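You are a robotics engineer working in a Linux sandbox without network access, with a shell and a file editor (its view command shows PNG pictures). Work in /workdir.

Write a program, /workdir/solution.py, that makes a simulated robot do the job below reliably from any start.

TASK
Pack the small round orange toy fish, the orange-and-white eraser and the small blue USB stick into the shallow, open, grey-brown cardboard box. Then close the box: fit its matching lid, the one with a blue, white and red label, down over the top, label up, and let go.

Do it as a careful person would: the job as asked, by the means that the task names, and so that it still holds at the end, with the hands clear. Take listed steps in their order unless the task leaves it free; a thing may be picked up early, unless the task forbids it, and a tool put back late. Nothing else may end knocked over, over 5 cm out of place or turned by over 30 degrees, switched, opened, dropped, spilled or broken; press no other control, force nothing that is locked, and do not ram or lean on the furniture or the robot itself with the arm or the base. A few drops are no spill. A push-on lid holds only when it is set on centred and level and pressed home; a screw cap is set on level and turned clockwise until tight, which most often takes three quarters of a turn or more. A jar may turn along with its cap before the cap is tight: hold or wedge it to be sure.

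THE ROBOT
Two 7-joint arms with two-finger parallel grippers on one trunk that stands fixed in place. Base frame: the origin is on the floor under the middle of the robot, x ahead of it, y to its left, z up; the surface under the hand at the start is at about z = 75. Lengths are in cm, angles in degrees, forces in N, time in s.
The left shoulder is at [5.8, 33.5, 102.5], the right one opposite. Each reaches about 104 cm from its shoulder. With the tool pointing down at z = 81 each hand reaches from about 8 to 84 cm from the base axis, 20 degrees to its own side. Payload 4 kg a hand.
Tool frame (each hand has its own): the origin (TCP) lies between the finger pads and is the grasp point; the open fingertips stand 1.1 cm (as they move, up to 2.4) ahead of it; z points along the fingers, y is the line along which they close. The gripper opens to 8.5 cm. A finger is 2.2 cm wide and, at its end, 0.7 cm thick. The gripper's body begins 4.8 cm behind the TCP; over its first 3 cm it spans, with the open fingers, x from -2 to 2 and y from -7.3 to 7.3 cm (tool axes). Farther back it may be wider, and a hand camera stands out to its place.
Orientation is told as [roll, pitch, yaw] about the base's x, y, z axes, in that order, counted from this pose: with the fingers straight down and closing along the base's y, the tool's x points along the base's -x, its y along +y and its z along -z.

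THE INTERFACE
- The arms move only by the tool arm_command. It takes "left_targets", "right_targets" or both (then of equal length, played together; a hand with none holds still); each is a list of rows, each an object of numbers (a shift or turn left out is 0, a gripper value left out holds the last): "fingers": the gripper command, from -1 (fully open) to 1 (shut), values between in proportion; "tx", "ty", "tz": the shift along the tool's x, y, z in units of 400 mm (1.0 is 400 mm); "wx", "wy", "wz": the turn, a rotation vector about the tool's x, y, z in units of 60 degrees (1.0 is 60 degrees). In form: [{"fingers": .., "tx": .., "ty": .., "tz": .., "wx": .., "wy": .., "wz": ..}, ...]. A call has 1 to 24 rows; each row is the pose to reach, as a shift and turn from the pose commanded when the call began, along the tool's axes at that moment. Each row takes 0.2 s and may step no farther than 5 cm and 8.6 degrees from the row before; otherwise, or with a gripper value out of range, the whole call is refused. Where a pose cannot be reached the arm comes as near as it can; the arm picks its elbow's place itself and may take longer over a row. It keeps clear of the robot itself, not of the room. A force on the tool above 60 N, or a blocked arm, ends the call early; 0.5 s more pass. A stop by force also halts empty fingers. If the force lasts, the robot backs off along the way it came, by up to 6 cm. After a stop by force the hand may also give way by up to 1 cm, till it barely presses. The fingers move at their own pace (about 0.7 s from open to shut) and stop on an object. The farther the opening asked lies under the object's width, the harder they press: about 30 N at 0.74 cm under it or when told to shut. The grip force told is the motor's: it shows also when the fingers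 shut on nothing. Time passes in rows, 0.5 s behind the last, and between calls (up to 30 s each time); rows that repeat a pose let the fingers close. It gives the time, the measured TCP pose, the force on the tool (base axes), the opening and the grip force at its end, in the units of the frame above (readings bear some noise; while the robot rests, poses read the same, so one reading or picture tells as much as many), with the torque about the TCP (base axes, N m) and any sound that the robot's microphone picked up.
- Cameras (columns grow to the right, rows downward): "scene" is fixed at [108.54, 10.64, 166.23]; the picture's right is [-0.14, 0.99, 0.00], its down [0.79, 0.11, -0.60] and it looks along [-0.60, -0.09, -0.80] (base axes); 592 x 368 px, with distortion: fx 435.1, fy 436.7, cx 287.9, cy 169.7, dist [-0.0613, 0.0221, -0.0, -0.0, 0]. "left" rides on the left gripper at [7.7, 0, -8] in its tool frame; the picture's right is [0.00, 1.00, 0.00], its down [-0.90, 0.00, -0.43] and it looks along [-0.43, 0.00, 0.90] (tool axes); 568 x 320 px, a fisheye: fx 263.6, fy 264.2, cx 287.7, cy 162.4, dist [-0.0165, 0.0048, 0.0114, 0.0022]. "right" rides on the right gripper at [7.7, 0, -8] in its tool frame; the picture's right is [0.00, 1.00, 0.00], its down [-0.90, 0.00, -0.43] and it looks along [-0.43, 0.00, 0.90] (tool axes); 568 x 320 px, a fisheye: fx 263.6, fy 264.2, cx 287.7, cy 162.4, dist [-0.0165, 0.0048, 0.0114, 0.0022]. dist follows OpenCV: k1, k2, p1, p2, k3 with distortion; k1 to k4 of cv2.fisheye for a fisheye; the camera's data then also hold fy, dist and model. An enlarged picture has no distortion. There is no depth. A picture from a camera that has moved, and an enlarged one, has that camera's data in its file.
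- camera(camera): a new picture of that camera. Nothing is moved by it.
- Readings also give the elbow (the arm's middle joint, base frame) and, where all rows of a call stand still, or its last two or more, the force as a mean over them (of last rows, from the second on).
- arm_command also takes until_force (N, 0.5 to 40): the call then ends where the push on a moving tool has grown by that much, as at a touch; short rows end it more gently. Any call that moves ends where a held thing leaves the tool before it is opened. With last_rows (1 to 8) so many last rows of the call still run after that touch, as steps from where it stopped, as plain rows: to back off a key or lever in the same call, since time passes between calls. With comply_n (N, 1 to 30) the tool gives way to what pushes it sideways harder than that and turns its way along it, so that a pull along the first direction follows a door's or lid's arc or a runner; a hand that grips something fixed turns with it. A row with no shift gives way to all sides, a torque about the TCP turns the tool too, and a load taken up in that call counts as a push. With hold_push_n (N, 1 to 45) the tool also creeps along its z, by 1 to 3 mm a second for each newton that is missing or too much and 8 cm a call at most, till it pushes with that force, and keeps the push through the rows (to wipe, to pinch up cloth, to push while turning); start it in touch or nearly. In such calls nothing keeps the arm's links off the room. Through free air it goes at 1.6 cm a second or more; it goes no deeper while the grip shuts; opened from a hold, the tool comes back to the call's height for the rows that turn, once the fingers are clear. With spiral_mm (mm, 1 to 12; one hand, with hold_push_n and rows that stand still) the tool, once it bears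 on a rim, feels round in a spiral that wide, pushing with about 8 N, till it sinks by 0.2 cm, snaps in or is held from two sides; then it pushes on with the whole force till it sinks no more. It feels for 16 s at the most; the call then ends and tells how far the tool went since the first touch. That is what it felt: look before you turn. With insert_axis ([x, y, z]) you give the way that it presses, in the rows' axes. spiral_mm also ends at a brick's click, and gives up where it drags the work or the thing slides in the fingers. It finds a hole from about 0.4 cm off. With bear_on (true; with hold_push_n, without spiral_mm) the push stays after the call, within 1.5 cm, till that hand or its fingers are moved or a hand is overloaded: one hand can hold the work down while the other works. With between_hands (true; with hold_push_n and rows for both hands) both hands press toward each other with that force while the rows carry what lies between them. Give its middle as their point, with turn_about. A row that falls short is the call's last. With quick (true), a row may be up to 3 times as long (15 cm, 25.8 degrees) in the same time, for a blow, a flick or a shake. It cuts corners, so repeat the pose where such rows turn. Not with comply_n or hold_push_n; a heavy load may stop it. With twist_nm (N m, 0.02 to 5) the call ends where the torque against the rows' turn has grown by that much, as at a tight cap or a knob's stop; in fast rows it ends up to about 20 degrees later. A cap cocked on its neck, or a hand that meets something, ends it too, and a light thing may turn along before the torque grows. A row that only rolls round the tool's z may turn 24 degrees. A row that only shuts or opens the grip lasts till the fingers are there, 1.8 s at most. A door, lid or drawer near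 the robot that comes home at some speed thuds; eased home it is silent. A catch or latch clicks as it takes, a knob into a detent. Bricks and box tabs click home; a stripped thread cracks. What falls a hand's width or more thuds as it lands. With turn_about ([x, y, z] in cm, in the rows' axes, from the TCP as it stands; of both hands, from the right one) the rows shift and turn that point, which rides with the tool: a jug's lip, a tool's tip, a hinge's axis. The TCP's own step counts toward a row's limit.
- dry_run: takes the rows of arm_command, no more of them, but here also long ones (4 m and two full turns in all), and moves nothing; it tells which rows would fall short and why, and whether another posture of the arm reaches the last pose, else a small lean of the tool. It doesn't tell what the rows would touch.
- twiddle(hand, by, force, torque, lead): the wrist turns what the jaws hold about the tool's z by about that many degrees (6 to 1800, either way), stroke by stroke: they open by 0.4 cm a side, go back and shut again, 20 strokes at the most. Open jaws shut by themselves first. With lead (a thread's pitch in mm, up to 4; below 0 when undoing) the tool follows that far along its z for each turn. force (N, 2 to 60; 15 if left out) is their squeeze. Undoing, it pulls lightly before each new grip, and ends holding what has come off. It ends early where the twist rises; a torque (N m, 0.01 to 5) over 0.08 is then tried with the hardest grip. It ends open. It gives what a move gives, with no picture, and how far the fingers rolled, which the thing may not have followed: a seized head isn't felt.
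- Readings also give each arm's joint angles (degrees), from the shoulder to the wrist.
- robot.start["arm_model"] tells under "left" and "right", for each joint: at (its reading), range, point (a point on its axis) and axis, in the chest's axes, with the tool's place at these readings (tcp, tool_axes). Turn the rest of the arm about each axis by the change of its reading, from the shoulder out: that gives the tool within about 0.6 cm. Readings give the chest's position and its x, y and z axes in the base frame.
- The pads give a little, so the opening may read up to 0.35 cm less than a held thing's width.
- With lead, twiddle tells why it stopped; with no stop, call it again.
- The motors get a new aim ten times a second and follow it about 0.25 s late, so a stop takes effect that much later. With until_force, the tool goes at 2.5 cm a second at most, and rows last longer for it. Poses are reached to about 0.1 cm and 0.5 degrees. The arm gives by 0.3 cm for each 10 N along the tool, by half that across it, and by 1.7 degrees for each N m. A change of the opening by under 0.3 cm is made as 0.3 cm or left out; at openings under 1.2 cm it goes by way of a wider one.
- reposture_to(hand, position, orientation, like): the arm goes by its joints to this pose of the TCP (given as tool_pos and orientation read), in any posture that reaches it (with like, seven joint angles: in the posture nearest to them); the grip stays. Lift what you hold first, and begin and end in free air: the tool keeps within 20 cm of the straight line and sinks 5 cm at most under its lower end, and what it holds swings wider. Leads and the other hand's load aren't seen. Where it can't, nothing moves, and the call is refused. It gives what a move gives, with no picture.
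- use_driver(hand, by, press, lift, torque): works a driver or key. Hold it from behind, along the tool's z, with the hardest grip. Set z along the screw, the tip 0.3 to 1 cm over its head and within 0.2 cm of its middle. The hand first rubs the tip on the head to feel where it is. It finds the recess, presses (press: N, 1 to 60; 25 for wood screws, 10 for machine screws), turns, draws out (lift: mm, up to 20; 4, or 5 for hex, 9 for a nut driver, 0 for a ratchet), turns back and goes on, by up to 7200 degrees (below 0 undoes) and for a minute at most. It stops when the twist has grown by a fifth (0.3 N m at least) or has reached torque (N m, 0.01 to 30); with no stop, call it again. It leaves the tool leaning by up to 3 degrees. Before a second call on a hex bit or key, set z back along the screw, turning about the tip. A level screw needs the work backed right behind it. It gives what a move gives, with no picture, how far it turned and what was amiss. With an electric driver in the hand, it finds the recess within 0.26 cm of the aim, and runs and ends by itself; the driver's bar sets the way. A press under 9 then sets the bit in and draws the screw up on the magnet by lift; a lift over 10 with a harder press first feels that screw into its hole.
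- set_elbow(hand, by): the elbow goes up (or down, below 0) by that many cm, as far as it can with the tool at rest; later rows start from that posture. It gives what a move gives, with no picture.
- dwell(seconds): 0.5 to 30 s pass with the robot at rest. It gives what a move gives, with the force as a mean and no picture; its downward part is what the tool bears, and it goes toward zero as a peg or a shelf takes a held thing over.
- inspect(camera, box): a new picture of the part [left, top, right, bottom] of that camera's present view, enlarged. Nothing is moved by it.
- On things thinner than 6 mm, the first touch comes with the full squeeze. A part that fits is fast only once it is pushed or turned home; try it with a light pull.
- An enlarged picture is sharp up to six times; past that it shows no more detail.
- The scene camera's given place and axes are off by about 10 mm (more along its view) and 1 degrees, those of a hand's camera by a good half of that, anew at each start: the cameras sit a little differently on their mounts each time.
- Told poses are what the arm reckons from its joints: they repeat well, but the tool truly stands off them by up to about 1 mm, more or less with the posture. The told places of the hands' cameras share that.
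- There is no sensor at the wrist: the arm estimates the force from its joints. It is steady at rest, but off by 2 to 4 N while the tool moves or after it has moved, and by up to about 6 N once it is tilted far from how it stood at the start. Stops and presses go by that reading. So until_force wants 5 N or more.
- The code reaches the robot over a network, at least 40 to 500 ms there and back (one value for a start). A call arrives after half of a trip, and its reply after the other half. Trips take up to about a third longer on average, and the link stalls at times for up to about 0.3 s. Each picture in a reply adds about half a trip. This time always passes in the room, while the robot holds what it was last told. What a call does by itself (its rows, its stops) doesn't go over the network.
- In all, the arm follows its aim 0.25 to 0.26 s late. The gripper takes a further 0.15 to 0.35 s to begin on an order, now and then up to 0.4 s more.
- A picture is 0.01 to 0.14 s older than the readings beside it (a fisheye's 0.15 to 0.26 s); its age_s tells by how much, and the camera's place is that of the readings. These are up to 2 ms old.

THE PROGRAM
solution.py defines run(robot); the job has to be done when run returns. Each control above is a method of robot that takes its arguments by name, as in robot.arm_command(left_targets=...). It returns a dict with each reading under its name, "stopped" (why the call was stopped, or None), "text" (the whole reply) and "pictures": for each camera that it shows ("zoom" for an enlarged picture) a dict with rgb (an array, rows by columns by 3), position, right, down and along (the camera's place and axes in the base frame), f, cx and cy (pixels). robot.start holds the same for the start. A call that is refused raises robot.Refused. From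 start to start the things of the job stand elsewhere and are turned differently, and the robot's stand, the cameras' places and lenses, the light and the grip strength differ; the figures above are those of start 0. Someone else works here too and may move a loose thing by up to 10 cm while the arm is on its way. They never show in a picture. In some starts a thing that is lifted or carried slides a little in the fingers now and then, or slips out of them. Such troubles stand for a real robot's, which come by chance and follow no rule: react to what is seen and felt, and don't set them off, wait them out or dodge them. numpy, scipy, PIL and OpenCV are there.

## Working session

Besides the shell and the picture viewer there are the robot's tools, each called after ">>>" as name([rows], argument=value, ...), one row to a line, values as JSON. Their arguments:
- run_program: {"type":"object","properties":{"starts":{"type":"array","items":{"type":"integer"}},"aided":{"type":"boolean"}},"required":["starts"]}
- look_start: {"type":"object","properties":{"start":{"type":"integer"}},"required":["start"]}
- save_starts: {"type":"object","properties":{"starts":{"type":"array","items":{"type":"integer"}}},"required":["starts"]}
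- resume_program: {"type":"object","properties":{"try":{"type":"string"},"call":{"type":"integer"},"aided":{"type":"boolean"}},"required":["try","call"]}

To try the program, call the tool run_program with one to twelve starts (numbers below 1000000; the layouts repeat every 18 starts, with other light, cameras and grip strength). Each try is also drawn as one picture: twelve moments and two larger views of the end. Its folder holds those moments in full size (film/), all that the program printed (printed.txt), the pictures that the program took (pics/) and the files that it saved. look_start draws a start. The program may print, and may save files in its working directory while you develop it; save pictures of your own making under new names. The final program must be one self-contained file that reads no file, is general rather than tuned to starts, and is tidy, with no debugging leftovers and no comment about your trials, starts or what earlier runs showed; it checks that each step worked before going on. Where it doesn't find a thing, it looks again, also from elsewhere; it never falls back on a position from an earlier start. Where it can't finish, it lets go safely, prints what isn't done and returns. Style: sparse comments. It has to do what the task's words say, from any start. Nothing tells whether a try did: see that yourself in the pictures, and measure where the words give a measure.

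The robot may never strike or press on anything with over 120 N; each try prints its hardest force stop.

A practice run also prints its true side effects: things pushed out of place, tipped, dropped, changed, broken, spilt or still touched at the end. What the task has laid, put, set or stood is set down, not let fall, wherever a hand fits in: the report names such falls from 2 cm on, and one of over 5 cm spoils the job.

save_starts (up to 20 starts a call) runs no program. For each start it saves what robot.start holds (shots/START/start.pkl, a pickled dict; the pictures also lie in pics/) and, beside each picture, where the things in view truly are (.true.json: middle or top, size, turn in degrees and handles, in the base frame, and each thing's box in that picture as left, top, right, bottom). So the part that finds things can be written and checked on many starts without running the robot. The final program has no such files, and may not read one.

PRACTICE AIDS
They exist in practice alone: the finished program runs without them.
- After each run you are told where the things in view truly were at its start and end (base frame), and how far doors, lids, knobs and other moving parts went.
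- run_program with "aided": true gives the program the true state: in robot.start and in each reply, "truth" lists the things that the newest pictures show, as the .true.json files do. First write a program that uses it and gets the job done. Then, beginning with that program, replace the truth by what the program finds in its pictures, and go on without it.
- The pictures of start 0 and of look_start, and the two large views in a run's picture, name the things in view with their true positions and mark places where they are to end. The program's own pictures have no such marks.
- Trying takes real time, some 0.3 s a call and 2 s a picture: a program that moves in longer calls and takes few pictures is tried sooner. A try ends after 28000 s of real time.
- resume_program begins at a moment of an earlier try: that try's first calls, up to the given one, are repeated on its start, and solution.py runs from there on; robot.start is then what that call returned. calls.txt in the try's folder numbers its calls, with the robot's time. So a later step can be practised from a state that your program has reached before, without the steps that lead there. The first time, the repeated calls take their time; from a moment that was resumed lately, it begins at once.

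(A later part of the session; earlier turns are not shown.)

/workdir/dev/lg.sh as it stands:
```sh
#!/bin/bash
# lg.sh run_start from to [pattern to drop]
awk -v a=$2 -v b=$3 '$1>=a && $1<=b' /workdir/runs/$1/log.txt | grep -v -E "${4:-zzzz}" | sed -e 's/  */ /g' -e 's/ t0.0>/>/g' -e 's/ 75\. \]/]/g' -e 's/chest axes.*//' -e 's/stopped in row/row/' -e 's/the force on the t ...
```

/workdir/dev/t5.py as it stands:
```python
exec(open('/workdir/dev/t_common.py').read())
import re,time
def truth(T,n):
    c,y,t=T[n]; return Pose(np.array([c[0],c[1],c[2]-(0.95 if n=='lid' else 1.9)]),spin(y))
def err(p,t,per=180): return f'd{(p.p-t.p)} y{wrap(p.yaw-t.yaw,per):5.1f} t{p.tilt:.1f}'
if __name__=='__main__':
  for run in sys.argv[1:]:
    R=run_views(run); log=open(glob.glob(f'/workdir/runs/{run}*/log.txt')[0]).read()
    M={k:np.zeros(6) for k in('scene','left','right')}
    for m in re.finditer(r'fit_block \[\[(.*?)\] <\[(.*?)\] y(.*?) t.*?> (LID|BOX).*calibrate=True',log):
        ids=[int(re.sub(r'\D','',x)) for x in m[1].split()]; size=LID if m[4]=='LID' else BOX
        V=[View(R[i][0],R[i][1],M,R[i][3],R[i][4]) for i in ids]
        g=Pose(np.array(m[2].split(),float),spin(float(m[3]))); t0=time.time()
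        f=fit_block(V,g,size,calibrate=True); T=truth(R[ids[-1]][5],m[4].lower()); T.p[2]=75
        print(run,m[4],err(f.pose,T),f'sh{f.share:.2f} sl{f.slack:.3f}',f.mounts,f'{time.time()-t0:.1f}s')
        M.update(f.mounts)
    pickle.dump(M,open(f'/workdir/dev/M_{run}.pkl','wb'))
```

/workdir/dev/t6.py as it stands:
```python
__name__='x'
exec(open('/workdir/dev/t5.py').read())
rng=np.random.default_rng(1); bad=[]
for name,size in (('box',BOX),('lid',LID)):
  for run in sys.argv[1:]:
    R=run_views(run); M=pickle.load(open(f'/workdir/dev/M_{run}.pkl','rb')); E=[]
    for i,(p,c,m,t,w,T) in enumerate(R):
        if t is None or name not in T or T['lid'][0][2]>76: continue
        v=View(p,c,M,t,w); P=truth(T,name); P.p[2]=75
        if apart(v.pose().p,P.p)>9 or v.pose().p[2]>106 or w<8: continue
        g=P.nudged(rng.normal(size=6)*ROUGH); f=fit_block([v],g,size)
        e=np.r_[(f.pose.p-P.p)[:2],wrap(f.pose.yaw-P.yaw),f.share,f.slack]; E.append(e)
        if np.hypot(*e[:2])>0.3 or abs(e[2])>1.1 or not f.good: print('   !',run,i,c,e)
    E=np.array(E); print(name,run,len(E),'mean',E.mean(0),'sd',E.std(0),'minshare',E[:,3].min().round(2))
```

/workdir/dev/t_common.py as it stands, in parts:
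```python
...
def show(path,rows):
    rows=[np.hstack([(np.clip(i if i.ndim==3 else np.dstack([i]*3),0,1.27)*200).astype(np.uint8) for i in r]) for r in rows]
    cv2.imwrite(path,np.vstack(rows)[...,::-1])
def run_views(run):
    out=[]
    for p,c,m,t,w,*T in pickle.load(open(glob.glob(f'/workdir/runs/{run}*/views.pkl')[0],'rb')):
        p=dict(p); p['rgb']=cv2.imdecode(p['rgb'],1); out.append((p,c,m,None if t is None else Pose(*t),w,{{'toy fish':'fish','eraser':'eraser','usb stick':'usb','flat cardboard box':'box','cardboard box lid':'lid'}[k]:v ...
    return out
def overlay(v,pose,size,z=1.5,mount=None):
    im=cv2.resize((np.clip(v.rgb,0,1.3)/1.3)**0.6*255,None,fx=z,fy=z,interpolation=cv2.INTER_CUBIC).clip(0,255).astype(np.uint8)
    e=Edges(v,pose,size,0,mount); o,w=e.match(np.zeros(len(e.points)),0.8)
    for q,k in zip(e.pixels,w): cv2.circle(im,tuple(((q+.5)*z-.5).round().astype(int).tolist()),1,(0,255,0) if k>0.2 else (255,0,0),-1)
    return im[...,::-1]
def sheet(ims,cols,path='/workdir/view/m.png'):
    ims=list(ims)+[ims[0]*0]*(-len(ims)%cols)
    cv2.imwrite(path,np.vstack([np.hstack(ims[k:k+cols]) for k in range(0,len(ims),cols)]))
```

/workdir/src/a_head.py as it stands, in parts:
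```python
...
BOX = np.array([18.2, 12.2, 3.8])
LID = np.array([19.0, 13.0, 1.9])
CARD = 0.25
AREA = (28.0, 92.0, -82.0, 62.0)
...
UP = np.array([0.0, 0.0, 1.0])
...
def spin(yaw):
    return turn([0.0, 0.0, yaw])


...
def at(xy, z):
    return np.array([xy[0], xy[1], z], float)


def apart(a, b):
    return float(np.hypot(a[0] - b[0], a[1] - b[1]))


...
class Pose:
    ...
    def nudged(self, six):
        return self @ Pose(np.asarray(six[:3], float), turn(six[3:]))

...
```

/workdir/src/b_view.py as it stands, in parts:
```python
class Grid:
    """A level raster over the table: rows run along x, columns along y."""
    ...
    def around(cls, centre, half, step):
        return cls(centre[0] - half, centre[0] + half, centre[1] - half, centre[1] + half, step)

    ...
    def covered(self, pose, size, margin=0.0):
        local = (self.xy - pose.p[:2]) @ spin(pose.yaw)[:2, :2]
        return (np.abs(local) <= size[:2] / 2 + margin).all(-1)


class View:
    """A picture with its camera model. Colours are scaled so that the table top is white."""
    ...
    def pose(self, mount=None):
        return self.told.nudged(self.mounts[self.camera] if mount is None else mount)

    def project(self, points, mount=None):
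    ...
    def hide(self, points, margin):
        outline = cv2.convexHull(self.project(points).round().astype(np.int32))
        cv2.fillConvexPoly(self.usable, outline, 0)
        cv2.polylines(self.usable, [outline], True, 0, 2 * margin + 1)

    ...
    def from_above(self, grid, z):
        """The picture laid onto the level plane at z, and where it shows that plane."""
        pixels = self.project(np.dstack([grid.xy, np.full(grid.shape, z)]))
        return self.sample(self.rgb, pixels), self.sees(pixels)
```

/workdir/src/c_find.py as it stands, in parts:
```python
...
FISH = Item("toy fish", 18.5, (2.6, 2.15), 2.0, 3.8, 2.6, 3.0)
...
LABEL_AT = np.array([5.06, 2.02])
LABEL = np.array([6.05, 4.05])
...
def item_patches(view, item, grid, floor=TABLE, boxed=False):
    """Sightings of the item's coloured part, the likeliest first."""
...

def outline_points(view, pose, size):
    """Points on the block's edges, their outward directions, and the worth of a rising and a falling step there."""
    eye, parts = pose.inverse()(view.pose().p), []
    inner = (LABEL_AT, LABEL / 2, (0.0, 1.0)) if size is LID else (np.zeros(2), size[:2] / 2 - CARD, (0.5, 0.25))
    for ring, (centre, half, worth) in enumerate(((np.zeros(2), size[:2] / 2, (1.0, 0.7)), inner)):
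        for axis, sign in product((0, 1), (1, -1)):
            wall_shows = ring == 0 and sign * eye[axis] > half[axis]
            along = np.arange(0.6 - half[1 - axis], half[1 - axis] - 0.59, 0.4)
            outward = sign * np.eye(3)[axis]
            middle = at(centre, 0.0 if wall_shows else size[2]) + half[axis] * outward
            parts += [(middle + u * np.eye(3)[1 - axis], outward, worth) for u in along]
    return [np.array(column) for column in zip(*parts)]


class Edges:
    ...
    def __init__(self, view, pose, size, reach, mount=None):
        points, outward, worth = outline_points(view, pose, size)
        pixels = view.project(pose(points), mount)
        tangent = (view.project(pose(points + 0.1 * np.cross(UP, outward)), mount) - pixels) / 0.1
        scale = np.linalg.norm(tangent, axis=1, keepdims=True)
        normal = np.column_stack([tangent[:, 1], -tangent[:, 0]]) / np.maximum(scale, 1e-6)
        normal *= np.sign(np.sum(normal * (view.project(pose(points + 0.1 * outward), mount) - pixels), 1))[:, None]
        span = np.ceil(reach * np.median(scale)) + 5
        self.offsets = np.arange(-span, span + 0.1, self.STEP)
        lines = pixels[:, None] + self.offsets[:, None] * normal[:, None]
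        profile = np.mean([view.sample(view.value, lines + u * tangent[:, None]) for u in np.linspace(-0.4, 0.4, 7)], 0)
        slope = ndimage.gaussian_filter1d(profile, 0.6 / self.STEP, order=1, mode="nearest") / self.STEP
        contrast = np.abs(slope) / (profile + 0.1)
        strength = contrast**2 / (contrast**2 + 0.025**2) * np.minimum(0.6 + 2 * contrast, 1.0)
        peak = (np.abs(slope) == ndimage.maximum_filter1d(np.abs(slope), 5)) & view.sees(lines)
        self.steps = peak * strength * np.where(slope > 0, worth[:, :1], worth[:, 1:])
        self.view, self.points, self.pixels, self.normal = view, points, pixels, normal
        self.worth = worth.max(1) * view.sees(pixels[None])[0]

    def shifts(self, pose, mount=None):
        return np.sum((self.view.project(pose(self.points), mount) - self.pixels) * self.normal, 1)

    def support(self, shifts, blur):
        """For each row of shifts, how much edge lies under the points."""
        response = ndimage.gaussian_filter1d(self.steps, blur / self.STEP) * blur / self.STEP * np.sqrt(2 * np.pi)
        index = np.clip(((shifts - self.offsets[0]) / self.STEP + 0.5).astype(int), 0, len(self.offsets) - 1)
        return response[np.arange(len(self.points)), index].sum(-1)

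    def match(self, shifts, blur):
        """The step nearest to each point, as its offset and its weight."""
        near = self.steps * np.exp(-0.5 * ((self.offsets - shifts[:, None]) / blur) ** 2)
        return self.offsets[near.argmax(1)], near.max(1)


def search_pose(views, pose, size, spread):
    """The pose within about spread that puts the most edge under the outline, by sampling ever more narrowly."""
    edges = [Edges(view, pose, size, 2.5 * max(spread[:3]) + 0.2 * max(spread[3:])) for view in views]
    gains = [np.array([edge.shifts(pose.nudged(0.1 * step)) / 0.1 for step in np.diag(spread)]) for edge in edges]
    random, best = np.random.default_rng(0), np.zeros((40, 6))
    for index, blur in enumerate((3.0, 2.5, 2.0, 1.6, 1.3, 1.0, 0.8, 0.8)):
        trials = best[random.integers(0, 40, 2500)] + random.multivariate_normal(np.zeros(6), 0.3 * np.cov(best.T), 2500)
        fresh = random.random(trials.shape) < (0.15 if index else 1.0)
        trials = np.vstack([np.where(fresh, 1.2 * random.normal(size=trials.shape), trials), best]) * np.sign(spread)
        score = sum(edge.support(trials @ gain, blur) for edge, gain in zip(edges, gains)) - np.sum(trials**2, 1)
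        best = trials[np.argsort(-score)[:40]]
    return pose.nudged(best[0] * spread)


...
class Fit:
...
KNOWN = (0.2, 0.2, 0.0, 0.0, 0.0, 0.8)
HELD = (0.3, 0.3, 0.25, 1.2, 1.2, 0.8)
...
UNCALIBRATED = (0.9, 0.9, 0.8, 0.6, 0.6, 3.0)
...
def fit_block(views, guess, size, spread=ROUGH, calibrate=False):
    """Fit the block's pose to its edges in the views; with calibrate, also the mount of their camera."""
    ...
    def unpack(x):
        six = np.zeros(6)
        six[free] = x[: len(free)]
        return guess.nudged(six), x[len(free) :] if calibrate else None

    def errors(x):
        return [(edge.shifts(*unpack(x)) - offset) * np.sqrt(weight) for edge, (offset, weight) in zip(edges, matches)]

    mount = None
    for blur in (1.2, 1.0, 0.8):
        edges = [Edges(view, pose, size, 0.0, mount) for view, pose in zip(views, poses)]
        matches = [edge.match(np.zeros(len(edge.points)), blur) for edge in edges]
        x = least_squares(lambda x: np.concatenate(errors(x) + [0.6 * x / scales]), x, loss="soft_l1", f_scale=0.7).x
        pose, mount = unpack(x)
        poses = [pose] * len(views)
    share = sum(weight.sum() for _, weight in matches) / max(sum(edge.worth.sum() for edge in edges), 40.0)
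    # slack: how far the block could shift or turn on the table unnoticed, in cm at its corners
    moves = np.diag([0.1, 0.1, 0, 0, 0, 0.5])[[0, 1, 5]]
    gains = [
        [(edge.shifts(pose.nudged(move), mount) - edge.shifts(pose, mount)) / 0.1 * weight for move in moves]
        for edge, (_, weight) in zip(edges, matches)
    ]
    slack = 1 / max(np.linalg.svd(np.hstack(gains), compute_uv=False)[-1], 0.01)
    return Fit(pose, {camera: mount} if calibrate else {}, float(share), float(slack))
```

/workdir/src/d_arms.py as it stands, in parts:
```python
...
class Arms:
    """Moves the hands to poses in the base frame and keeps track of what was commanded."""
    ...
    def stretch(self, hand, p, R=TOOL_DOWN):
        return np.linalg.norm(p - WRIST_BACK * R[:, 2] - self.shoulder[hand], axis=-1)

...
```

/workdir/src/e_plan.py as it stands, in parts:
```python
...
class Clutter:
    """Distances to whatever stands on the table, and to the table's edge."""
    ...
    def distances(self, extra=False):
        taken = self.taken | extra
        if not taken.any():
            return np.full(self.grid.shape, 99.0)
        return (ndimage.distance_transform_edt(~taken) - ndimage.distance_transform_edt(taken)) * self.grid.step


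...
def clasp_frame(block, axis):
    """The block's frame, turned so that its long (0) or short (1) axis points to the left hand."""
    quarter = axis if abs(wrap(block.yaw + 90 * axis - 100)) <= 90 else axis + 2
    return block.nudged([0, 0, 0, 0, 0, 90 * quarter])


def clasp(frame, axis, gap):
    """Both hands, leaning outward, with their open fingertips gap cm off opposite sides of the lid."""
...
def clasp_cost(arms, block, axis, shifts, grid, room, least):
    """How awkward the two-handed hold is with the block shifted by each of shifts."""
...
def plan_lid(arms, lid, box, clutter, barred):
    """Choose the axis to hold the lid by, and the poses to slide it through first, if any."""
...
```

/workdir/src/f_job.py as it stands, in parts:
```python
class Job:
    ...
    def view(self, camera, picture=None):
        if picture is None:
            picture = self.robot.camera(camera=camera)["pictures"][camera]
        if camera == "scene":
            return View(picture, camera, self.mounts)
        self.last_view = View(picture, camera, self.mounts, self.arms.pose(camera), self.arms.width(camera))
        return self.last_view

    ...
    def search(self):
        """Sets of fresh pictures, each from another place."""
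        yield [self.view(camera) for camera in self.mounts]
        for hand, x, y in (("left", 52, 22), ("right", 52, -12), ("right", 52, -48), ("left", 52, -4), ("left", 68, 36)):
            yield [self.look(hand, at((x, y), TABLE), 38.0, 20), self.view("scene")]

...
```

```bash
cd /workdir; python3 - <<'E'
s=open('src/c_find.py').read()
a=s.index('def outline_points'); b=s.index('        span = np.ceil')
s=s[:a]+'''def outline_points(size):
    """Points on the block's edges, top and foot, with their outward way and the worth of a rising and a falling step."""
    inner = (LABEL_AT, LABEL / 2, size[2], (0.0, 1.0)) if size is LID else ((0, 0), size / 2 - CARD, size[2], (0.5, 0.25))
    parts = []
    for centre, half, foot, worth in (((0, 0), size / 2, 0.0, (1.0, 0.7)), inner):
        for axis, sign in product((0, 1), (1, -1)):
            outward = sign * np.eye(3)[axis]
            for along in np.arange(0.6 - half[1 - axis], half[1 - axis] - 0.59, 0.4):
                spot = half[axis] * outward[:2] + along * np.eye(2)[1 - axis] + centre
                parts.append((at(spot, size[2]), at(spot, foot), outward, worth))
    return [np.array(column) for column in zip(*parts)]


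class Edges:
    """The steps in brightness found on short lines across the block's expected edges."""

    STEP = 0.25

    def __init__(self, view, pose, size, reach, mount=None):
        top, foot, outward, worth = outline_points(size)
        pixels = view.project(pose(top), mount)
        tangent = (view.project(pose(top + 0.1 * np.cross(UP, outward)), mount) - pixels) / 0.1
        scale = np.linalg.norm(tangent, axis=1, keepdims=True)
        normal = np.column_stack([tangent[:, 1], -tangent[:, 0]]) / np.maximum(scale, 1e-6)
        normal *= np.sign(np.sum(normal * (view.project(pose(top + 0.1 * outward), mount) - pixels), 1))[:, None]
        self.view, self.points, self.pixels, self.normal = view, np.array([top, foot]), pixels, normal
        self.pixels = pixels = pixels + self.shifts(pose, mount).max(0)[:, None] * normal
'''+s[b:]
s=s.replace("        self.view, self.points, self.pixels, self.normal = view, points, pixels, normal\n","")
s=s.replace('''        return np.sum((self.view.project(pose(self.points), mount) - self.pixels) * self.normal, 1)
''','''        """Where top and foot cross the lines at this pose. The outer of the two is the one that shows."""
        return np.sum((self.view.project(pose(self.points), mount) - self.pixels) * self.normal, -1)

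    def gains(self, pose, moves, mount=None):
        return np.array([self.shifts(pose.nudged(0.1 * move), mount) - self.shifts(pose, mount) for move in moves]) / 0.1
''')
s=s.replace("response[np.arange(len(self.points)), index]","response[np.arange(len(self.pixels)), index]")
s=s.replace('''    def match(self, shifts, blur):''','''    def match(self, blur):''').replace("((self.offsets - shifts[:, None]) / blur)","(self.offsets / blur)")
s=s.replace("edge.match(np.zeros(len(edge.points)), blur)","edge.match(blur)")
s=s.replace("    gains = [np.array([edge.shifts(pose.nudged(0.1 * step)) / 0.1 for step in np.diag(spread)]) for edge in edges]\n",
"    models = [(edge, edge.shifts(pose), edge.gains(pose, np.diag(spread))) for edge in edges]\n")
s=s.replace("        score = sum(edge.support(trials @ gain, blur) for edge, gain in zip(edges, gains)) - np.sum(trials**2, 1)\n",
"        score = sum(edge.support((base + np.tensordot(trials, gain, 1)).max(1), blur) for edge, base, gain in models)\n")
s=s.replace("np.argsort(-score)[:40]","np.argsort(np.sum(trials**2, 1) - score)[:40]")
s=s.replace("(edge.shifts(*unpack(x)) - offset)","(edge.shifts(*unpack(x)).max(0) - offset)")
a=s.index('    moves = np.diag([0.1'); b=s.index('    slack = 1 /')
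s=s[:a]+'''    moves = np.diag([1, 1, 0, 0, 0, 5])[[0, 1, 5]]
    gains = [edge.gains(pose, moves, mount)[:, 0] * weight for edge, (_, weight) in zip(edges, matches)]
'''+s[b:]
open('src/c_find.py','w').write(s)
t=open('dev/t_common.py').read().replace("e.match(np.zeros(len(e.points)),0.8)","e.match(0.8)")
open('dev/t_common.py','w').write(t)
E
python3 dev/t5.py 009_start{1,2,3,4,5,6} | grep BOX; python3 dev/t6.py 009_start{1,6}
cat > dev/t7.py <<'E'
__name__='x'
exec(open('/workdir/dev/t5.py').read())
rng=np.random.default_rng(1)
for run in sys.argv[1:]:
    R=run_views(run); M=pickle.load(open(f'/workdir/dev/M_{run}.pkl','rb'))
    for i in range(len(R)-1):
        T=R[i+1][5]
        if R[i][1]!='left' or R[i+1][1]!='right' or 'lid' not in T or T['lid'][0][2]<80: continue
        V=[View(p,c,M,t,w) for p,c,m,t,w,_ in R[i:i+2]]; P=truth(T,'lid'); B=truth(T,'box'); B.p[2]=75
        g=P.nudged(rng.normal(size=6)*HELD*0.7)
        f=fit_block(V,g,LID,HELD); s=f'{run} {i} lid {err(f.pose,P)} (true t{T["lid"][2]}) sh{f.share:.2f} sl{f.slack:.3f}'
        if apart(P.p,B.p)>5:
            for v in V: v.hide(f.pose(np.array([p for t in np.linspace(-1,1,9) for p in ((t,1,1),(t,-1,1),(1,t,1),(-1,t,1))])*LID*[.5,.5,1]),5)
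            f=fit_block(V,B.nudged(rng.normal(size=6)*KNOWN),BOX,KNOWN); s+=f' | box {err(f.pose,B)} sh{f.share:.2f} sl{f.slack:.3f}'
        print(s)
E
python3 dev/t7.py 009_start{1,2}
```

```text
009_start1 BOX d[0.01 0.03 0.  ] y -0.1 t0.0 sh0.61 sl0.014 {'left': array([-0.01, -0.34, -1.24, -0.57,  0.12,  0.02])} 0.5s
009_start2 BOX d[0.14 0.07 0.  ] y -0.5 t0.0 sh0.66 sl0.014 {'left': array([-0.4 ,  0.22, -0.12, -0.28, -0.57, -0.  ])} 0.4s
009_start3 BOX d[ 0.04 -0.04  0.  ] y -0.1 t0.0 sh0.58 sl0.015 {'left': array([-0.33,  0.02, -1.08,  0.61, -0.32,  0.52])} 0.4s
009_start4 BOX d[ 0.04 -0.15  0.  ] y  0.1 t0.0 sh0.59 sl0.018 {'left': array([ 0.6 ,  0.56, -0.56, -0.08, -0.54, -0.17])} 0.4s
009_start5 BOX d[0.02 0.03 0.  ] y  0.3 t0.0 sh0.66 sl0.013 {'left': array([ 0.35,  0.23, -0.6 ,  0.2 , -0.06,  0.18])} 0.4s
009_start6 BOX d[-0.15  0.12  0.  ] y -3.9 t0.0 sh0.55 sl0.017 {'left': array([ 0.88,  0.29, -0.53, -0.67, -1.54,  3.15])} 0.4s
   ! 009_start1 12 left [-2.26 -0.24  0.1   0.68  0.24]
box 009_start1 8 mean [-0.28 -0.01 -0.1   0.63  0.05] sd [0.75 0.09 0.08 0.03 0.07] minshare 0.57
   ! 009_start6 7 left [ 0.06  0.34 -4.06  0.54  0.03]
   ! 009_start6 8 left [-0.17  0.09 -4.    0.52  0.03]
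   ! 009_start6 9 left [-0.12  0.14 -4.17  0.62  0.02]
   ! 009_start6 14 left [-0.08  0.25 -4.17  0.54  0.03]
   ! 009_start6 31 left [-0.17  0.02 -4.04  0.52  0.03]
   ! 009_start6 37 left [-0.09  0.23 -4.2   0.55  0.03]
box 009_start6 6 mean [-0.09  0.18 -4.11  0.55  0.03] sd [0.08 0.11 0.08 0.03 0.  ] minshare 0.52
lid 009_start1 30 mean [0.01 0.11 0.02 0.84 0.02] sd [0.05 0.03 0.23 0.04 0.  ] minshare 0.72
   ! 009_start6 42 right [-0.09 -0.04  1.16  0.75  0.02]
lid 009_start6 7 mean [-0.1  -0.09  0.48  0.71  0.02] sd [0.01 0.02 0.29 0.03 0.  ] minshare 0.66
009_start1 32 lid d[-0.05  0.23 -0.  ] y  0.2 t0.8 (true t1) sh0.41 sl0.018 | box d[0.01 0.11 0.  ] y -0.2 t0.0 sh0.63 sl0.084
009_start1 34 lid d[-0.06  0.21  0.05] y  0.3 t0.9 (true t0) sh0.50 sl0.017
009_start1 36 lid d[ 0.03  0.16 -0.09] y  0.1 t1.1 (true t1) sh0.43 sl0.015 | box d[ 0.04 -0.07  0.  ] y -0.1 t0.0 sh0.53 sl0.098
009_start1 43 lid d[-0.06  0.16 -0.04] y  0.3 t1.3 (true t1) sh0.46 sl0.018 | box d[0.02 0.13 0.  ] y -0.3 t0.0 sh0.63 sl0.080
009_start1 50 lid d[-0.08  0.13  0.06] y -0.6 t1.8 (true t1) sh0.46 sl0.017 | box d[0.03 0.11 0.  ] y -0.1 t0.0 sh0.64 sl0.080
009_start1 52 lid d[0.06 0.09 0.02] y -0.3 t1.6 (true t1) sh0.47 sl0.016
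009_start1 54 lid d[0.04 0.11 0.1 ] y -0.1 t0.8 (true t1) sh0.39 sl0.019 | box d[0.02 0.14 0.  ] y -0.2 t0.0 sh0.61 sl0.086
009_start1 61 lid d[ 0.1   0.19 -0.01] y -0.1 t1.2 (true t1) sh0.43 sl0.016 | box d[0.01 0.14 0.  ] y -0.3 t0.0 sh0.64 sl0.078
009_start1 68 lid d[-0.04  0.18 -0.02] y -0.1 t1.1 (true t1) sh0.44 sl0.017 | box d[0.07 0.14 0.  ] y -0.4 t0.0 sh0.58 sl0.092
009_start1 70 lid d[0.11 0.09 0.1 ] y  0.5 t0.4 (true t1) sh0.43 sl0.018
009_start1 72 lid d[0.   0.11 0.02] y -0.8 t1.2 (true t1) sh0.45 sl0.015 | box d[0.01 0.13 0.  ] y -0.1 t0.0 sh0.60 sl0.088
009_start1 79 lid d[ 0.03  0.12 -0.05] y  0.2 t1.6 (true t1) sh0.44 sl0.016 | box d[0.   0.09 0.  ] y -0.0 t0.0 sh0.66 sl0.079
009_start1 86 lid d[-0.12  0.2  -0.  ] y -0.5 t1.6 (true t1) sh0.42 sl0.017 | box d[0.01 0.14 0.  ] y -0.3 t0.0 sh0.62 sl0.084
009_start1 88 lid d[-0.06  0.18 -0.01] y  0.3 t2.1 (true t1) sh0.46 sl0.017
009_start1 90 lid d[ 0.08  0.09 -0.09] y -0.8 t1.2 (true t0) sh0.45 sl0.015 | box d[0.04 0.11 0.  ] y -0.0 t0.0 sh0.56 sl0.094
009_start1 97 lid d[-0.07  0.2  -0.02] y -0.5 t1.4 (true t1) sh0.42 sl0.018 | box d[0.06 0.11 0.  ] y -0.2 t0.0 sh0.63 sl0.081
009_start2 35 lid d[ 0.03 -0.04 -0.01] y -0.7 t1.1 (true t1) sh0.67 sl0.015 | box d[0.06 0.02 0.  ] y -0.2 t0.0 sh0.50 sl0.093
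009_start2 42 lid d[ 0.06 -0.04  0.05] y  0.2 t1.2 (true t1) sh0.68 sl0.015 | box d[ 0.15 -0.    0.  ] y -0.2 t0.0 sh0.51 sl0.091
009_start2 49 lid d[ 0.08  0.03 -0.02] y -0.6 t1.5 (true t1) sh0.65 sl0.015 | box d[0.11 0.01 0.  ] y -0.1 t0.0 sh0.50 sl0.094
009_start2 56 lid d[ 0.11 -0.01  0.04] y -0.7 t1.5 (true t1) sh0.67 sl0.015 | box d[0.1  0.01 0.  ] y -0.3 t0.0 sh0.51 sl0.092
009_start2 63 lid d[ 0.1  -0.05 -0.02] y  0.2 t1.6 (true t1) sh0.66 sl0.015 | box d[ 0.15 -0.01  0.  ] y -0.1 t0.0 sh0.50 sl0.093
009_start2 70 lid d[ 0.04 -0.05  0.05] y  0.2 t1.4 (true t1) sh0.65 sl0.016 | box d[0.09 0.02 0.  ] y -0.4 t0.0 sh0.50 sl0.092
009_start2 77 lid d[ 0.03 -0.04 -0.02] y -0.6 t1.6 (true t2) sh0.69 sl0.015 | box d[0.09 0.02 0.  ] y -0.3 t0.0 sh0.50 sl0.093
009_start2 84 lid d[ 0.04 -0.03 -0.01] y  0.3 t1.3 (true t1) sh0.66 sl0.015 | box d[0.14 0.05 0.  ] y -0.3 t0.0 sh0.50 sl0.091
```

```bash
cd /workdir; cat > dev/t4.py <<'E'
__name__='x'
exec(open('/workdir/dev/t5.py').read())
R=run_views('009_start6'); M={k:np.zeros(6) for k in('scene','left','right')}
g=Pose(np.array([60,-16.5,75]),spin(85))
i=10; ims=[]
v=View(R[i][0],R[i][1],M,R[i][3],R[i][4]); T=truth(R[i][5],'box')
ps=[search_pose([v],gg,BOX,UNCALIBRATED) for gg in (g,T)]
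for p in ps:
    e=Edges(v,p,BOX,0); print(err(p,T),e.support(np.zeros(len(e.pixels)),0.8))
    for gg in (g,T):
        e=Edges(v,gg,BOX,3); s=e.shifts(p).max(0); print('   ',e.support(s,0.8))
    ims.append(overlay(v,p,BOX,3)[450:950,400:1100])
sheet(ims,2)
E
python3 dev/t4.py
```

```text
d[-0.21  0.39 -0.78] y -0.6 t0.3 97.0121478503583
    99.76804556426451
    93.8541315472192
d[-0.26 -0.38 -0.82] y -0.5 t0.4 99.65379525595716
    93.83740005948667
    97.95669550698287
```

View /workdir/view/m.png

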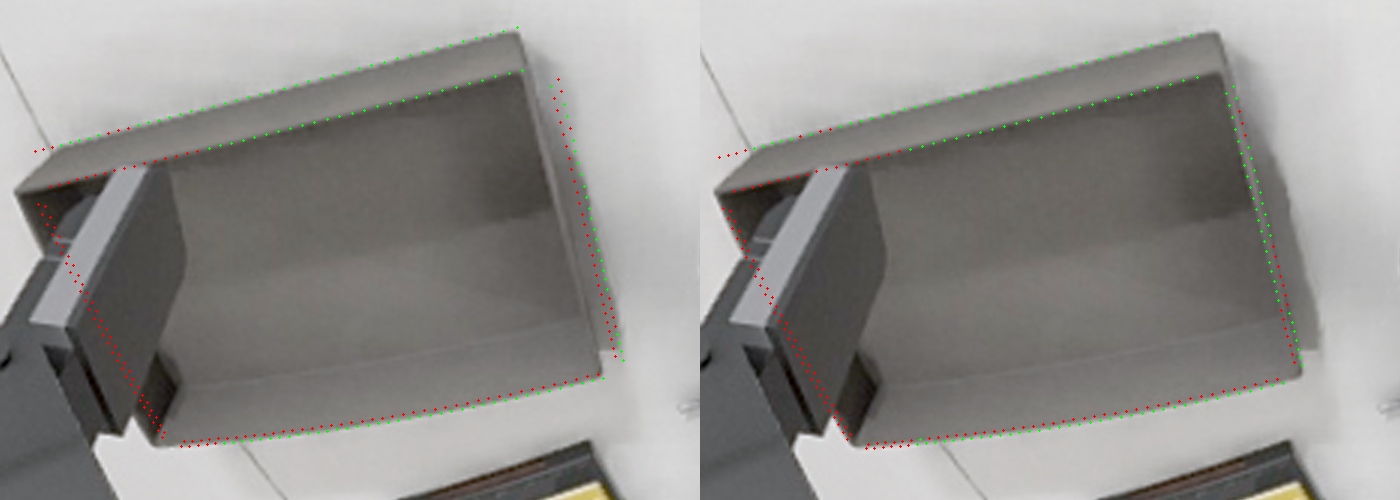

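```bash
cd /workdir; python3 - <<'E'
s=open('src/c_find.py').read()
a=s.index('def search_pose')
s=s[:a]+'''def search(score, size):
    """Where score is highest, sought by ever narrower sampling around a unit normal guess."""
    random, best = np.random.default_rng(0), np.zeros((40, size))
    for index, blur in enumerate(np.geomspace(3.5, 0.8, 4 + size)):
        trials = random.choice(best, 2500) + random.multivariate_normal(np.zeros(size), 0.4 * np.cov(best.T), 2500)
        fresh = random.random(trials.shape) < (0.5 / size if index else 1.0)
        trials = np.vstack([np.where(fresh, 1.2 * random.normal(size=trials.shape), trials), best])
        best = trials[np.argsort(np.sum(trials**2, 1) - score(trials, blur))[:40]]
    return best[0]


@dataclass
class Fit:
    pose: Pose
    mount: np.ndarray
    share: float
    slack: float

    @property
    def good(self):
        return self.share > 0.33 and self.slack < 0.15


# How far a guess may be off: along x, y and z in cm, and about them in degrees.
ROUGH = (0.7, 0.7, 0.0, 0.0, 0.0, 3.0)
KNOWN = (0.15, 0.15, 0.0, 0.0, 0.0, 0.7)
HELD = (0.25, 0.25, 0.25, 1.2, 1.2, 0.7)
ASKEW = (0.9, 0.9, 0.9, 5.0, 4.0, 3.0)
MOUNT = (0.45, 0.45, 0.8, 0.5, 0.5, 0.4)


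def fit_block(views, guess, size, spread=ROUGH, calibrate=False):
    """Fit the block's pose to its edges in the views; with calibrate, also the mount of their camera."""
    scales = np.concatenate([spread, np.multiply(MOUNT, calibrate)])
    basis = np.diag(scales)[scales > 0]

    def unpack(x):
        return guess.nudged(x @ basis[:, :6]), x @ basis[:, 6:] if calibrate else None

    def score(trials, blur):
        return sum(edge.support((base + np.tensordot(trials, gain, 1)).max(1), blur) for edge, base, gain in models)

    def residuals(x):
        errors = [(edge.shifts(*unpack(x)).max(0) - offset) * weight**0.5 for edge, (offset, weight) in zip(edges, matches)]
        return np.concatenate(errors + [0.8 * x])

    edges = [Edges(view, guess, None, size, 2.5 * max(spread[:3]) + 0.2 * max(spread[3:]) + calibrate) for view in views]
    models = [(edge, edge.shifts(guess), edge.gains(unpack(np.zeros(len(basis))), map(unpack, 0.1 * np.eye(len(basis))))) for edge in edges]
    x = search(score, len(basis))
    for blur in (1.3, 1.0, 0.8):
        edges = [Edges(view, *unpack(x), size, 0.0) for view in views]
        matches = [edge.match(blur) for edge in edges]
        x = least_squares(residuals, x, loss="soft_l1", f_scale=0.7).x
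    pose, mount = unpack(x)
    share = sum(weight.sum() for _, weight in matches) / max(sum(edge.worth.sum() for edge in edges), 40.0)
    # slack: how far the block could shift or turn on the table unnoticed, in cm at its corners
    moved = [(pose.nudged(move), mount) for move in np.diag([0.1, 0.1, 0, 0, 0, 0.5])[[0, 1, 5]]]
    gains = [edge.gains((pose, mount), moved)[:, 0] * weight for edge, (_, weight) in zip(edges, matches)]
    return Fit(pose, mount, float(share), 1 / max(np.linalg.svd(np.hstack(gains), compute_uv=False)[-1], 0.01))


'''
s=s.replace("def __init__(self, view, pose, size, reach, mount=None):","def __init__(self, view, pose, mount, size, reach):")
s=s.replace('''    def gains(self, pose, moves, mount=None):
        return np.array([self.shifts(pose.nudged(0.1 * move), mount) - self.shifts(pose, mount) for move in moves]) / 0.1
''','''    def gains(self, start, moved):
        """The shifts for whole steps, from the poses and mounts a tenth of each step away from start."""
        return 10 * (np.array([self.shifts(*state) for state in moved]) - self.shifts(*start))
''')
open('src/c_find.py','w').write(s)
t=open('dev/t_common.py').read().replace("Edges(v,pose,size,0,mount)","Edges(v,pose,mount,size,0)")
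open('dev/t_common.py','w').write(t)
t=open('dev/t5.py').read().replace("f.mounts,f'","f.mount,f'").replace("M.update(f.mounts)","M[V[0].camera]=f.mount")
t=t.replace("        M[V[0]","""        rng=np.random.default_rng(0); D=[fit_block(V,T.nudged(rng.normal(size=6)*ROUGH),size,calibrate=True).mount-f.mount for _ in range(5)]; print('      worst',np.abs(D).max(0))
        M[V[0]""")
open('dev/t5.py','w').write(t)
E
python3 dev/t5.py 009_start{1,2,3,4,5,6}
```

```text
009_start1 LID d[0.04 0.11 0.  ] y  0.0 t0.0 sh0.79 sl0.013 [-0.59  0.43  0.27  0.25 -0.13  0.  ] 0.5s
      worst [0.01 0.   0.   0.01 0.02 0.03]
009_start1 BOX d[0.01 0.03 0.  ] y -0.0 t0.0 sh0.61 sl0.014 [-0.01 -0.32 -1.24 -0.52  0.11 -0.03] 0.7s
      worst [0.01 0.02 0.01 0.03 0.01 0.08]
009_start2 LID d[ 0.06 -0.12  0.  ] y -0.5 t0.0 sh0.90 sl0.011 [ 0.61  0.22 -0.02  0.19 -0.59 -0.14] 0.4s
      worst [0.   0.01 0.   0.02 0.01 0.05]
009_start2 BOX d[0.14 0.07 0.  ] y -0.4 t0.0 sh0.66 sl0.014 [-0.41  0.22 -0.12 -0.29 -0.54 -0.01] 0.5s
      worst [0.01 0.01 0.   0.02 0.02 0.03]
009_start3 LID d[-0.09 -0.04  0.  ] y -0.5 t0.0 sh0.84 sl0.012 [ 0.54 -0.4   0.03  0.21  0.13  0.  ] 0.4s
      worst [0.01 0.   0.   0.01 0.04 0.03]
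009_start3 BOX d[ 0.05 -0.04  0.  ] y  0.0 t0.0 sh0.58 sl0.015 [-0.33  0.02 -1.07  0.58 -0.33  0.43] 0.5s
      worst [0.08 0.01 0.03 0.04 0.2  0.12]
009_start4 LID d[-0.07 -0.02  0.  ] y  0.2 t0.0 sh0.87 sl0.013 [ 0.39 -0.35 -0.7  -0.42 -0.11 -0.08] 0.4s
      worst [0.   0.01 0.   0.02 0.   0.01]
009_start4 BOX d[ 0.01 -0.17  0.  ] y -0.1 t0.0 sh0.59 sl0.018 [ 0.49  0.59 -0.61 -0.01 -0.3  -0.02] 0.5s
      worst [0.03 0.01 0.02 0.01 0.07 0.04]
009_start5 LID d[-0.09  0.01  0.  ] y -0.4 t0.0 sh0.88 sl0.012 [ 0.34  0.32 -0.76  0.17 -0.73 -0.08] 0.4s
      worst [0.   0.01 0.   0.02 0.01 0.02]
009_start5 BOX d[0.02 0.03 0.  ] y  0.3 t0.0 sh0.66 sl0.013 [ 0.35  0.22 -0.6   0.19 -0.05  0.16] 0.5s
      worst [0.01 0.01 0.01 0.01 0.03 0.01]
009_start6 LID d[-0.11 -0.09  0.  ] y  0.3 t0.0 sh0.72 sl0.013 [ 0.22 -0.5   1.37  0.12  0.15  0.06] 0.4s
      worst [0.01 0.01 0.   0.01 0.03 0.05]
009_start6 BOX d[0.01 0.01 0.  ] y -0.4 t0.0 sh0.59 sl0.015 [ 0.19  0.29 -0.67 -0.09  0.6  -0.25] 0.6s
      worst [0.07 0.02 0.03 0.03 0.16 0.11]
```

```bash
cd /workdir; cat > dev/t4.py <<'E'
__name__='x'
exec(open('/workdir/dev/t5.py').read())
for name,size in (('lid',LID),('box',BOX)):
  acc={}
  top,foot,out,worth=outline_points(size)
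  for run in [f'009_start{k}' for k in range(1,7)]:
    R=run_views(run); M=pickle.load(open(f'/workdir/dev/M_{run}.pkl','rb')); n=0
    for i,(p,c,m,t,w,T) in enumerate(R):
        if t is None or name not in T or T['lid'][0][2]>76: continue
        v=View(p,c,M,t,w); P=truth(T,name); P.p[2]=75
        if apart(v.pose().p,P.p)>7 or v.pose().p[2]>104 or w<8 or n>6: continue
        n+=1; f=fit_block([v],P,size,KNOWN); e=Edges(v,f.pose,None,size,0.2); o,wt=e.match(1.5)
        px=(np.sum((v.project(f.pose(top+0.1*out))-v.project(f.pose(top)))*e.normal,1))/0.1
        for k in range(len(o)):
            if wt[k]>0.15: acc.setdefault((worth[k][0],tuple(out[k][:2])),[]).append(o[k]/px[k])
  for k in sorted(acc): print(name,k,len(acc[k]),round(float(np.median(acc[k])),3),round(float(np.std(acc[k])),3))
E
python3 dev/t4.py | sed 's/np.float64//g'
```

```text
lid ((0.0), ((-1.0), (-0.0))) 256 0.023 0.016
lid ((0.0), ((-0.0), (-1.0))) 416 0.0 0.011
lid ((0.0), ((0.0), (1.0))) 414 0.0 0.018
lid ((0.0), ((1.0), (0.0))) 250 -0.024 0.022
lid ((1.0), ((-1.0), (-0.0))) 922 0.0 0.028
lid ((1.0), ((-0.0), (-1.0))) 1291 0.0 0.046
lid ((1.0), ((0.0), (1.0))) 1413 0.0 0.022
lid ((1.0), ((1.0), (0.0))) 876 0.0 0.042
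box ((0.5), ((-1.0), (-0.0))) 311 0.09 0.129
box ((0.5), ((-0.0), (-1.0))) 451 -0.064 0.093
box ((0.5), ((0.0), (1.0))) 186 0.197 0.104
box ((0.5), ((1.0), (0.0))) 248 0.223 0.065
box ((1.0), ((-1.0), (-0.0))) 777 0.0 0.043
box ((1.0), ((-0.0), (-1.0))) 1314 0.0 0.049
box ((1.0), ((0.0), (1.0))) 1355 0.0 0.042
box ((1.0), ((1.0), (0.0))) 816 0.0 0.037
```

```bash
cd /workdir; sed -i 's/^LABEL_AT = .*/LABEL_AT = np.array([5.035, 2.02])/' src/c_find.py; dev/lg.sh 009_start6 230 300 'fit_block'; dev/lg.sh 009_start4 140 300 'fit_block'; cat > dev/t4.py <<'E'
__name__='x'
exec(open('/workdir/dev/t5.py').read())
R=run_views('009_start4'); M=pickle.load(open(f'/workdir/dev/M_009_start4.pkl','rb'))
ims=[]
for i,(p,c,m,t,w,T) in enumerate(R):
    if i>=22 and t is not None and len(ims)<2:
        v=View(p,c,M,t,w); B=truth(T,'box'); print(i,c,[(s.p,round(s.misfit,1)) for s in item_patches(v,FISH,Grid.around(B.p,13,0.1),75.3,True)])
        ims.append(p['rgb'][...,::-1])
R=run_views('009_start6')
ims+=[R[i][0]['rgb'][...,::-1] for i in (18,19,len(R)-3,len(R)-1)]
sheet(ims,2)
E
python3 dev/t4.py
```

```text
 231.5 TRUTH eraser ([62.2, -18.3, 76.0], -73.0, 0)
 231.5 locate -> <[ 59.39 -16.4] y82.4>
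 231.5 > locate [ LID <[ 51.3 -60.39] y107.4> right]
 236.8 NOT ARRIVED left <[ 32. 50. 100.] y90.0> <[ 32.09 49.9 100.29] y90.0 t0.2> q[-31.4, 3.6, 1.8, 111.3, 0.0, 65.3, 123.2] 
 240.8 NOT ARRIVED right <[ 51.99 -64.53 90.78] y-80.6 t10.0> <[ 51.97 -64.46 90.54] y-80.4 t10.3> q[-59.2, 55.1, -50.9, 63.0, 31.0, 82.7, 115.5] 
 242.2 locate -> <[ 51.32 -60.4] y107.4>
 247.2 plan_lid [ <[ 51.32 -60.4] y107.4> <[ 59.39 -16.4] y82.4> []] -> [0 [<[ 53.32 -44.4] y107.4> <[ 53.32 -44.4] y107.4>]]
 247.2 > slide_lid [ [<[ 53.32 -44.4] y107.4> <[ 53.32 -44.4] y107.4>]]
 252.5 STOP call 132: row 8 (right hand): the force on the tool changed by as much as was asked; the commanded pose now l L[31.91, 50.03, 100.05] R[51.31, -60.31, 77.98] w8.52,8.48
 254.9 touch_lid [ right -130.60] -> 79.08
 259.3 slide_lid -> None
 259.3 > locate [ LID <[ 53.32 -44.4] y107.4> right]
 261.1 TRUTH lid ([53.5, -44.7, 75.9], 106.0, 0)
 261.1 locate -> <[ 53.42 -44.74] y107.2>
 267.7 plan_lid [ <[ 53.42 -44.74] y107.2> <[ 59.39 -16.4] y82.4> []] -> [None []]
 140.1 NOT ARRIVED left <[ 56.59 -30.35 86.07] y99.6 t30.0> <[ 56.74 -30.38 86.31] y99.7 t30.2> q[48.2, 63.4, 10.9, 42.0, -33.7, 53.5, 50.2] 
 140.1 plan_place [ left USB stick <[ 57.6 -28.43] y126.8> ] -> <[ 56.59 -30.35 78.17] y99.6 t30.0>
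 142.1 TRUTH usb ([56.8, -31.3, 84.0], 10.0, 60)
 142.1 STOP call 66: row 8 (left hand): force L[56.61, -30.28, 78.71] R[32.08, -50.18, 100.01] w1.79,8.51
 149.4 place -> True
 149.4 > locate [ BOX <[ 57.6 -28.43] y126.8> left]
 152.0 TRUTH usb ([56.9, -31.7, 75.8], 10.0, 90)
 152.0 locate -> <[ 57.59 -28.63] y124.6>
 152.0 > find_item [ toy fish]
 157.1 NOT ARRIVED left <[ 32. 50. 100.] y90.0> <[ 31.8 49.8 100.43] y90.4 t0.4> q[8.1, 2.4, 43.2, 112.9, -1.5, 65.2, 125.3] 
 160.6 sight [ vright23 toy fish 3.00] -> []
 160.6 sight [ vscene24 toy fish 3.50] -> []
 160.6 sight [ vleft25 toy fish 3.50] -> []
 160.6 sight [ vright26 toy fish 3.50] -> []
 168.6 sight [ vleft27 toy fish 3.50] -> []
 168.6 sight [ vscene28 toy fish 3.50] -> []
 175.5 sight [ vright29 toy fish 3.50] -> []
 175.5 sight [ vscene30 toy fish 3.50] -> []
 178.9 sight [ vright31 toy fish 3.50] -> []
 178.9 sight [ vscene32 toy fish 3.50] -> []
 185.5 sight [ vleft33 toy fish 3.50] -> []
 185.5 sight [ vscene34 toy fish 3.50] -> []
 189.2 sight [ vleft35 toy fish 3.50] -> []
 189.2 sight [ vscene36 toy fish 3.50] -> []
 189.2 find_item -> None
22 left [(array([ 56.02, -24.79,  75.3 ]), 2.5), (array([ 61.59, -33.61,  75.3 ]), 2.6)]
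23 right [(array([ 61.45, -33.41,  75.3 ]), 0.6), (array([ 56.46, -25.31,  75.3 ]), 4.3)]
```

View /workdir/view/m.png

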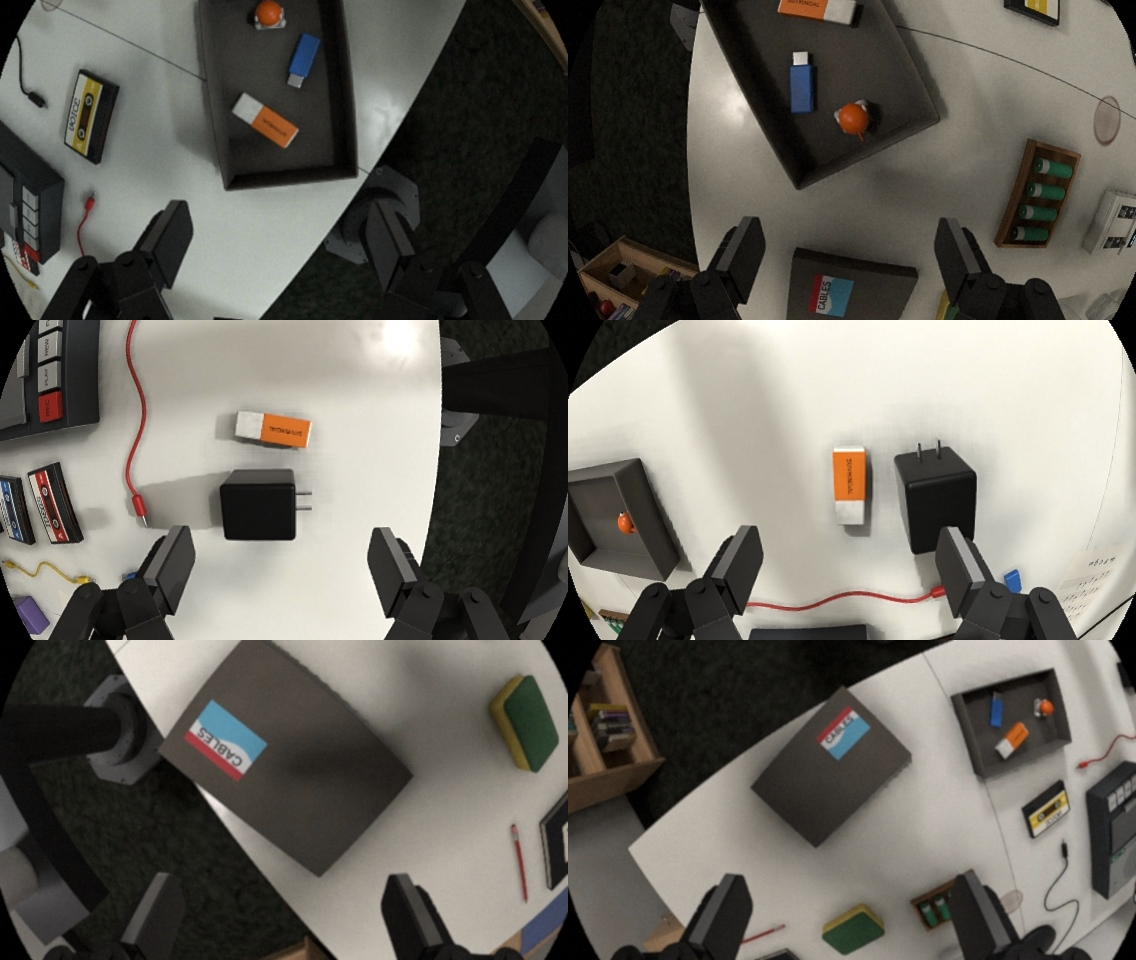

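```bash
cd /workdir; cat >> dev/t_common.py <<'E'
class FakeRobot:
    def __init__(s,n): s.start=pickle.load(open(f'/workdir/shots/{n}/start.pkl','rb'))
E
cat > dev/t4.py <<'E'
__name__='x'
exec(open('/workdir/dev/t5.py').read())
M=pickle.load(open(f'/workdir/dev/M_009_start6.pkl','rb'))
R=run_views('009_start6'); V=[View(p,c,M,t,w) for p,c,m,t,w,T in R[-3:]]
lid=Pose(np.array([53.42,-44.74,75]),spin(107.2)); box=Pose(np.array([59.39,-16.4,75]),spin(82.4))
grid=Grid(*AREA,0.25); C=Clutter(V,grid,grid.covered(lid,LID,1.5)|grid.covered(box,BOX,2.2))
arms=Arms(FakeRobot(6)); still=np.zeros((1,3))
room=C.distances(grid.covered(box,BOX))
for axis in (0,1): print(clasp_cost(arms,box,axis,still,grid,C.distances(),-99),clasp_cost(arms,lid,axis,still,grid,room,0.6),clasp_cost(arms,lid,axis,still,grid,room,-99),[round(float(arms.stretch(h,t.p+6*UP,t.R)),1) for h,t in clasp(clasp_frame(lid,axis),axis,1.2).items()])
print(plan_lid(arms,lid,box,C,[]))
im=np.dstack([C.taken*1.0,(C.inland>0)*0.5,grid.covered(lid,LID)*1.0+grid.covered(box,BOX)])
show('/workdir/view/m.png',[[im[::-1,::-1]],[V[-1].from_above(grid,75)[0][::-1,::-1]]])
E
python3 dev/t4.py
```

```text
[1.29] [inf] [2.07] [69.3, 65.1]
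[inf] [inf] [inf] [99.1, 34.2]
(None, [])
```

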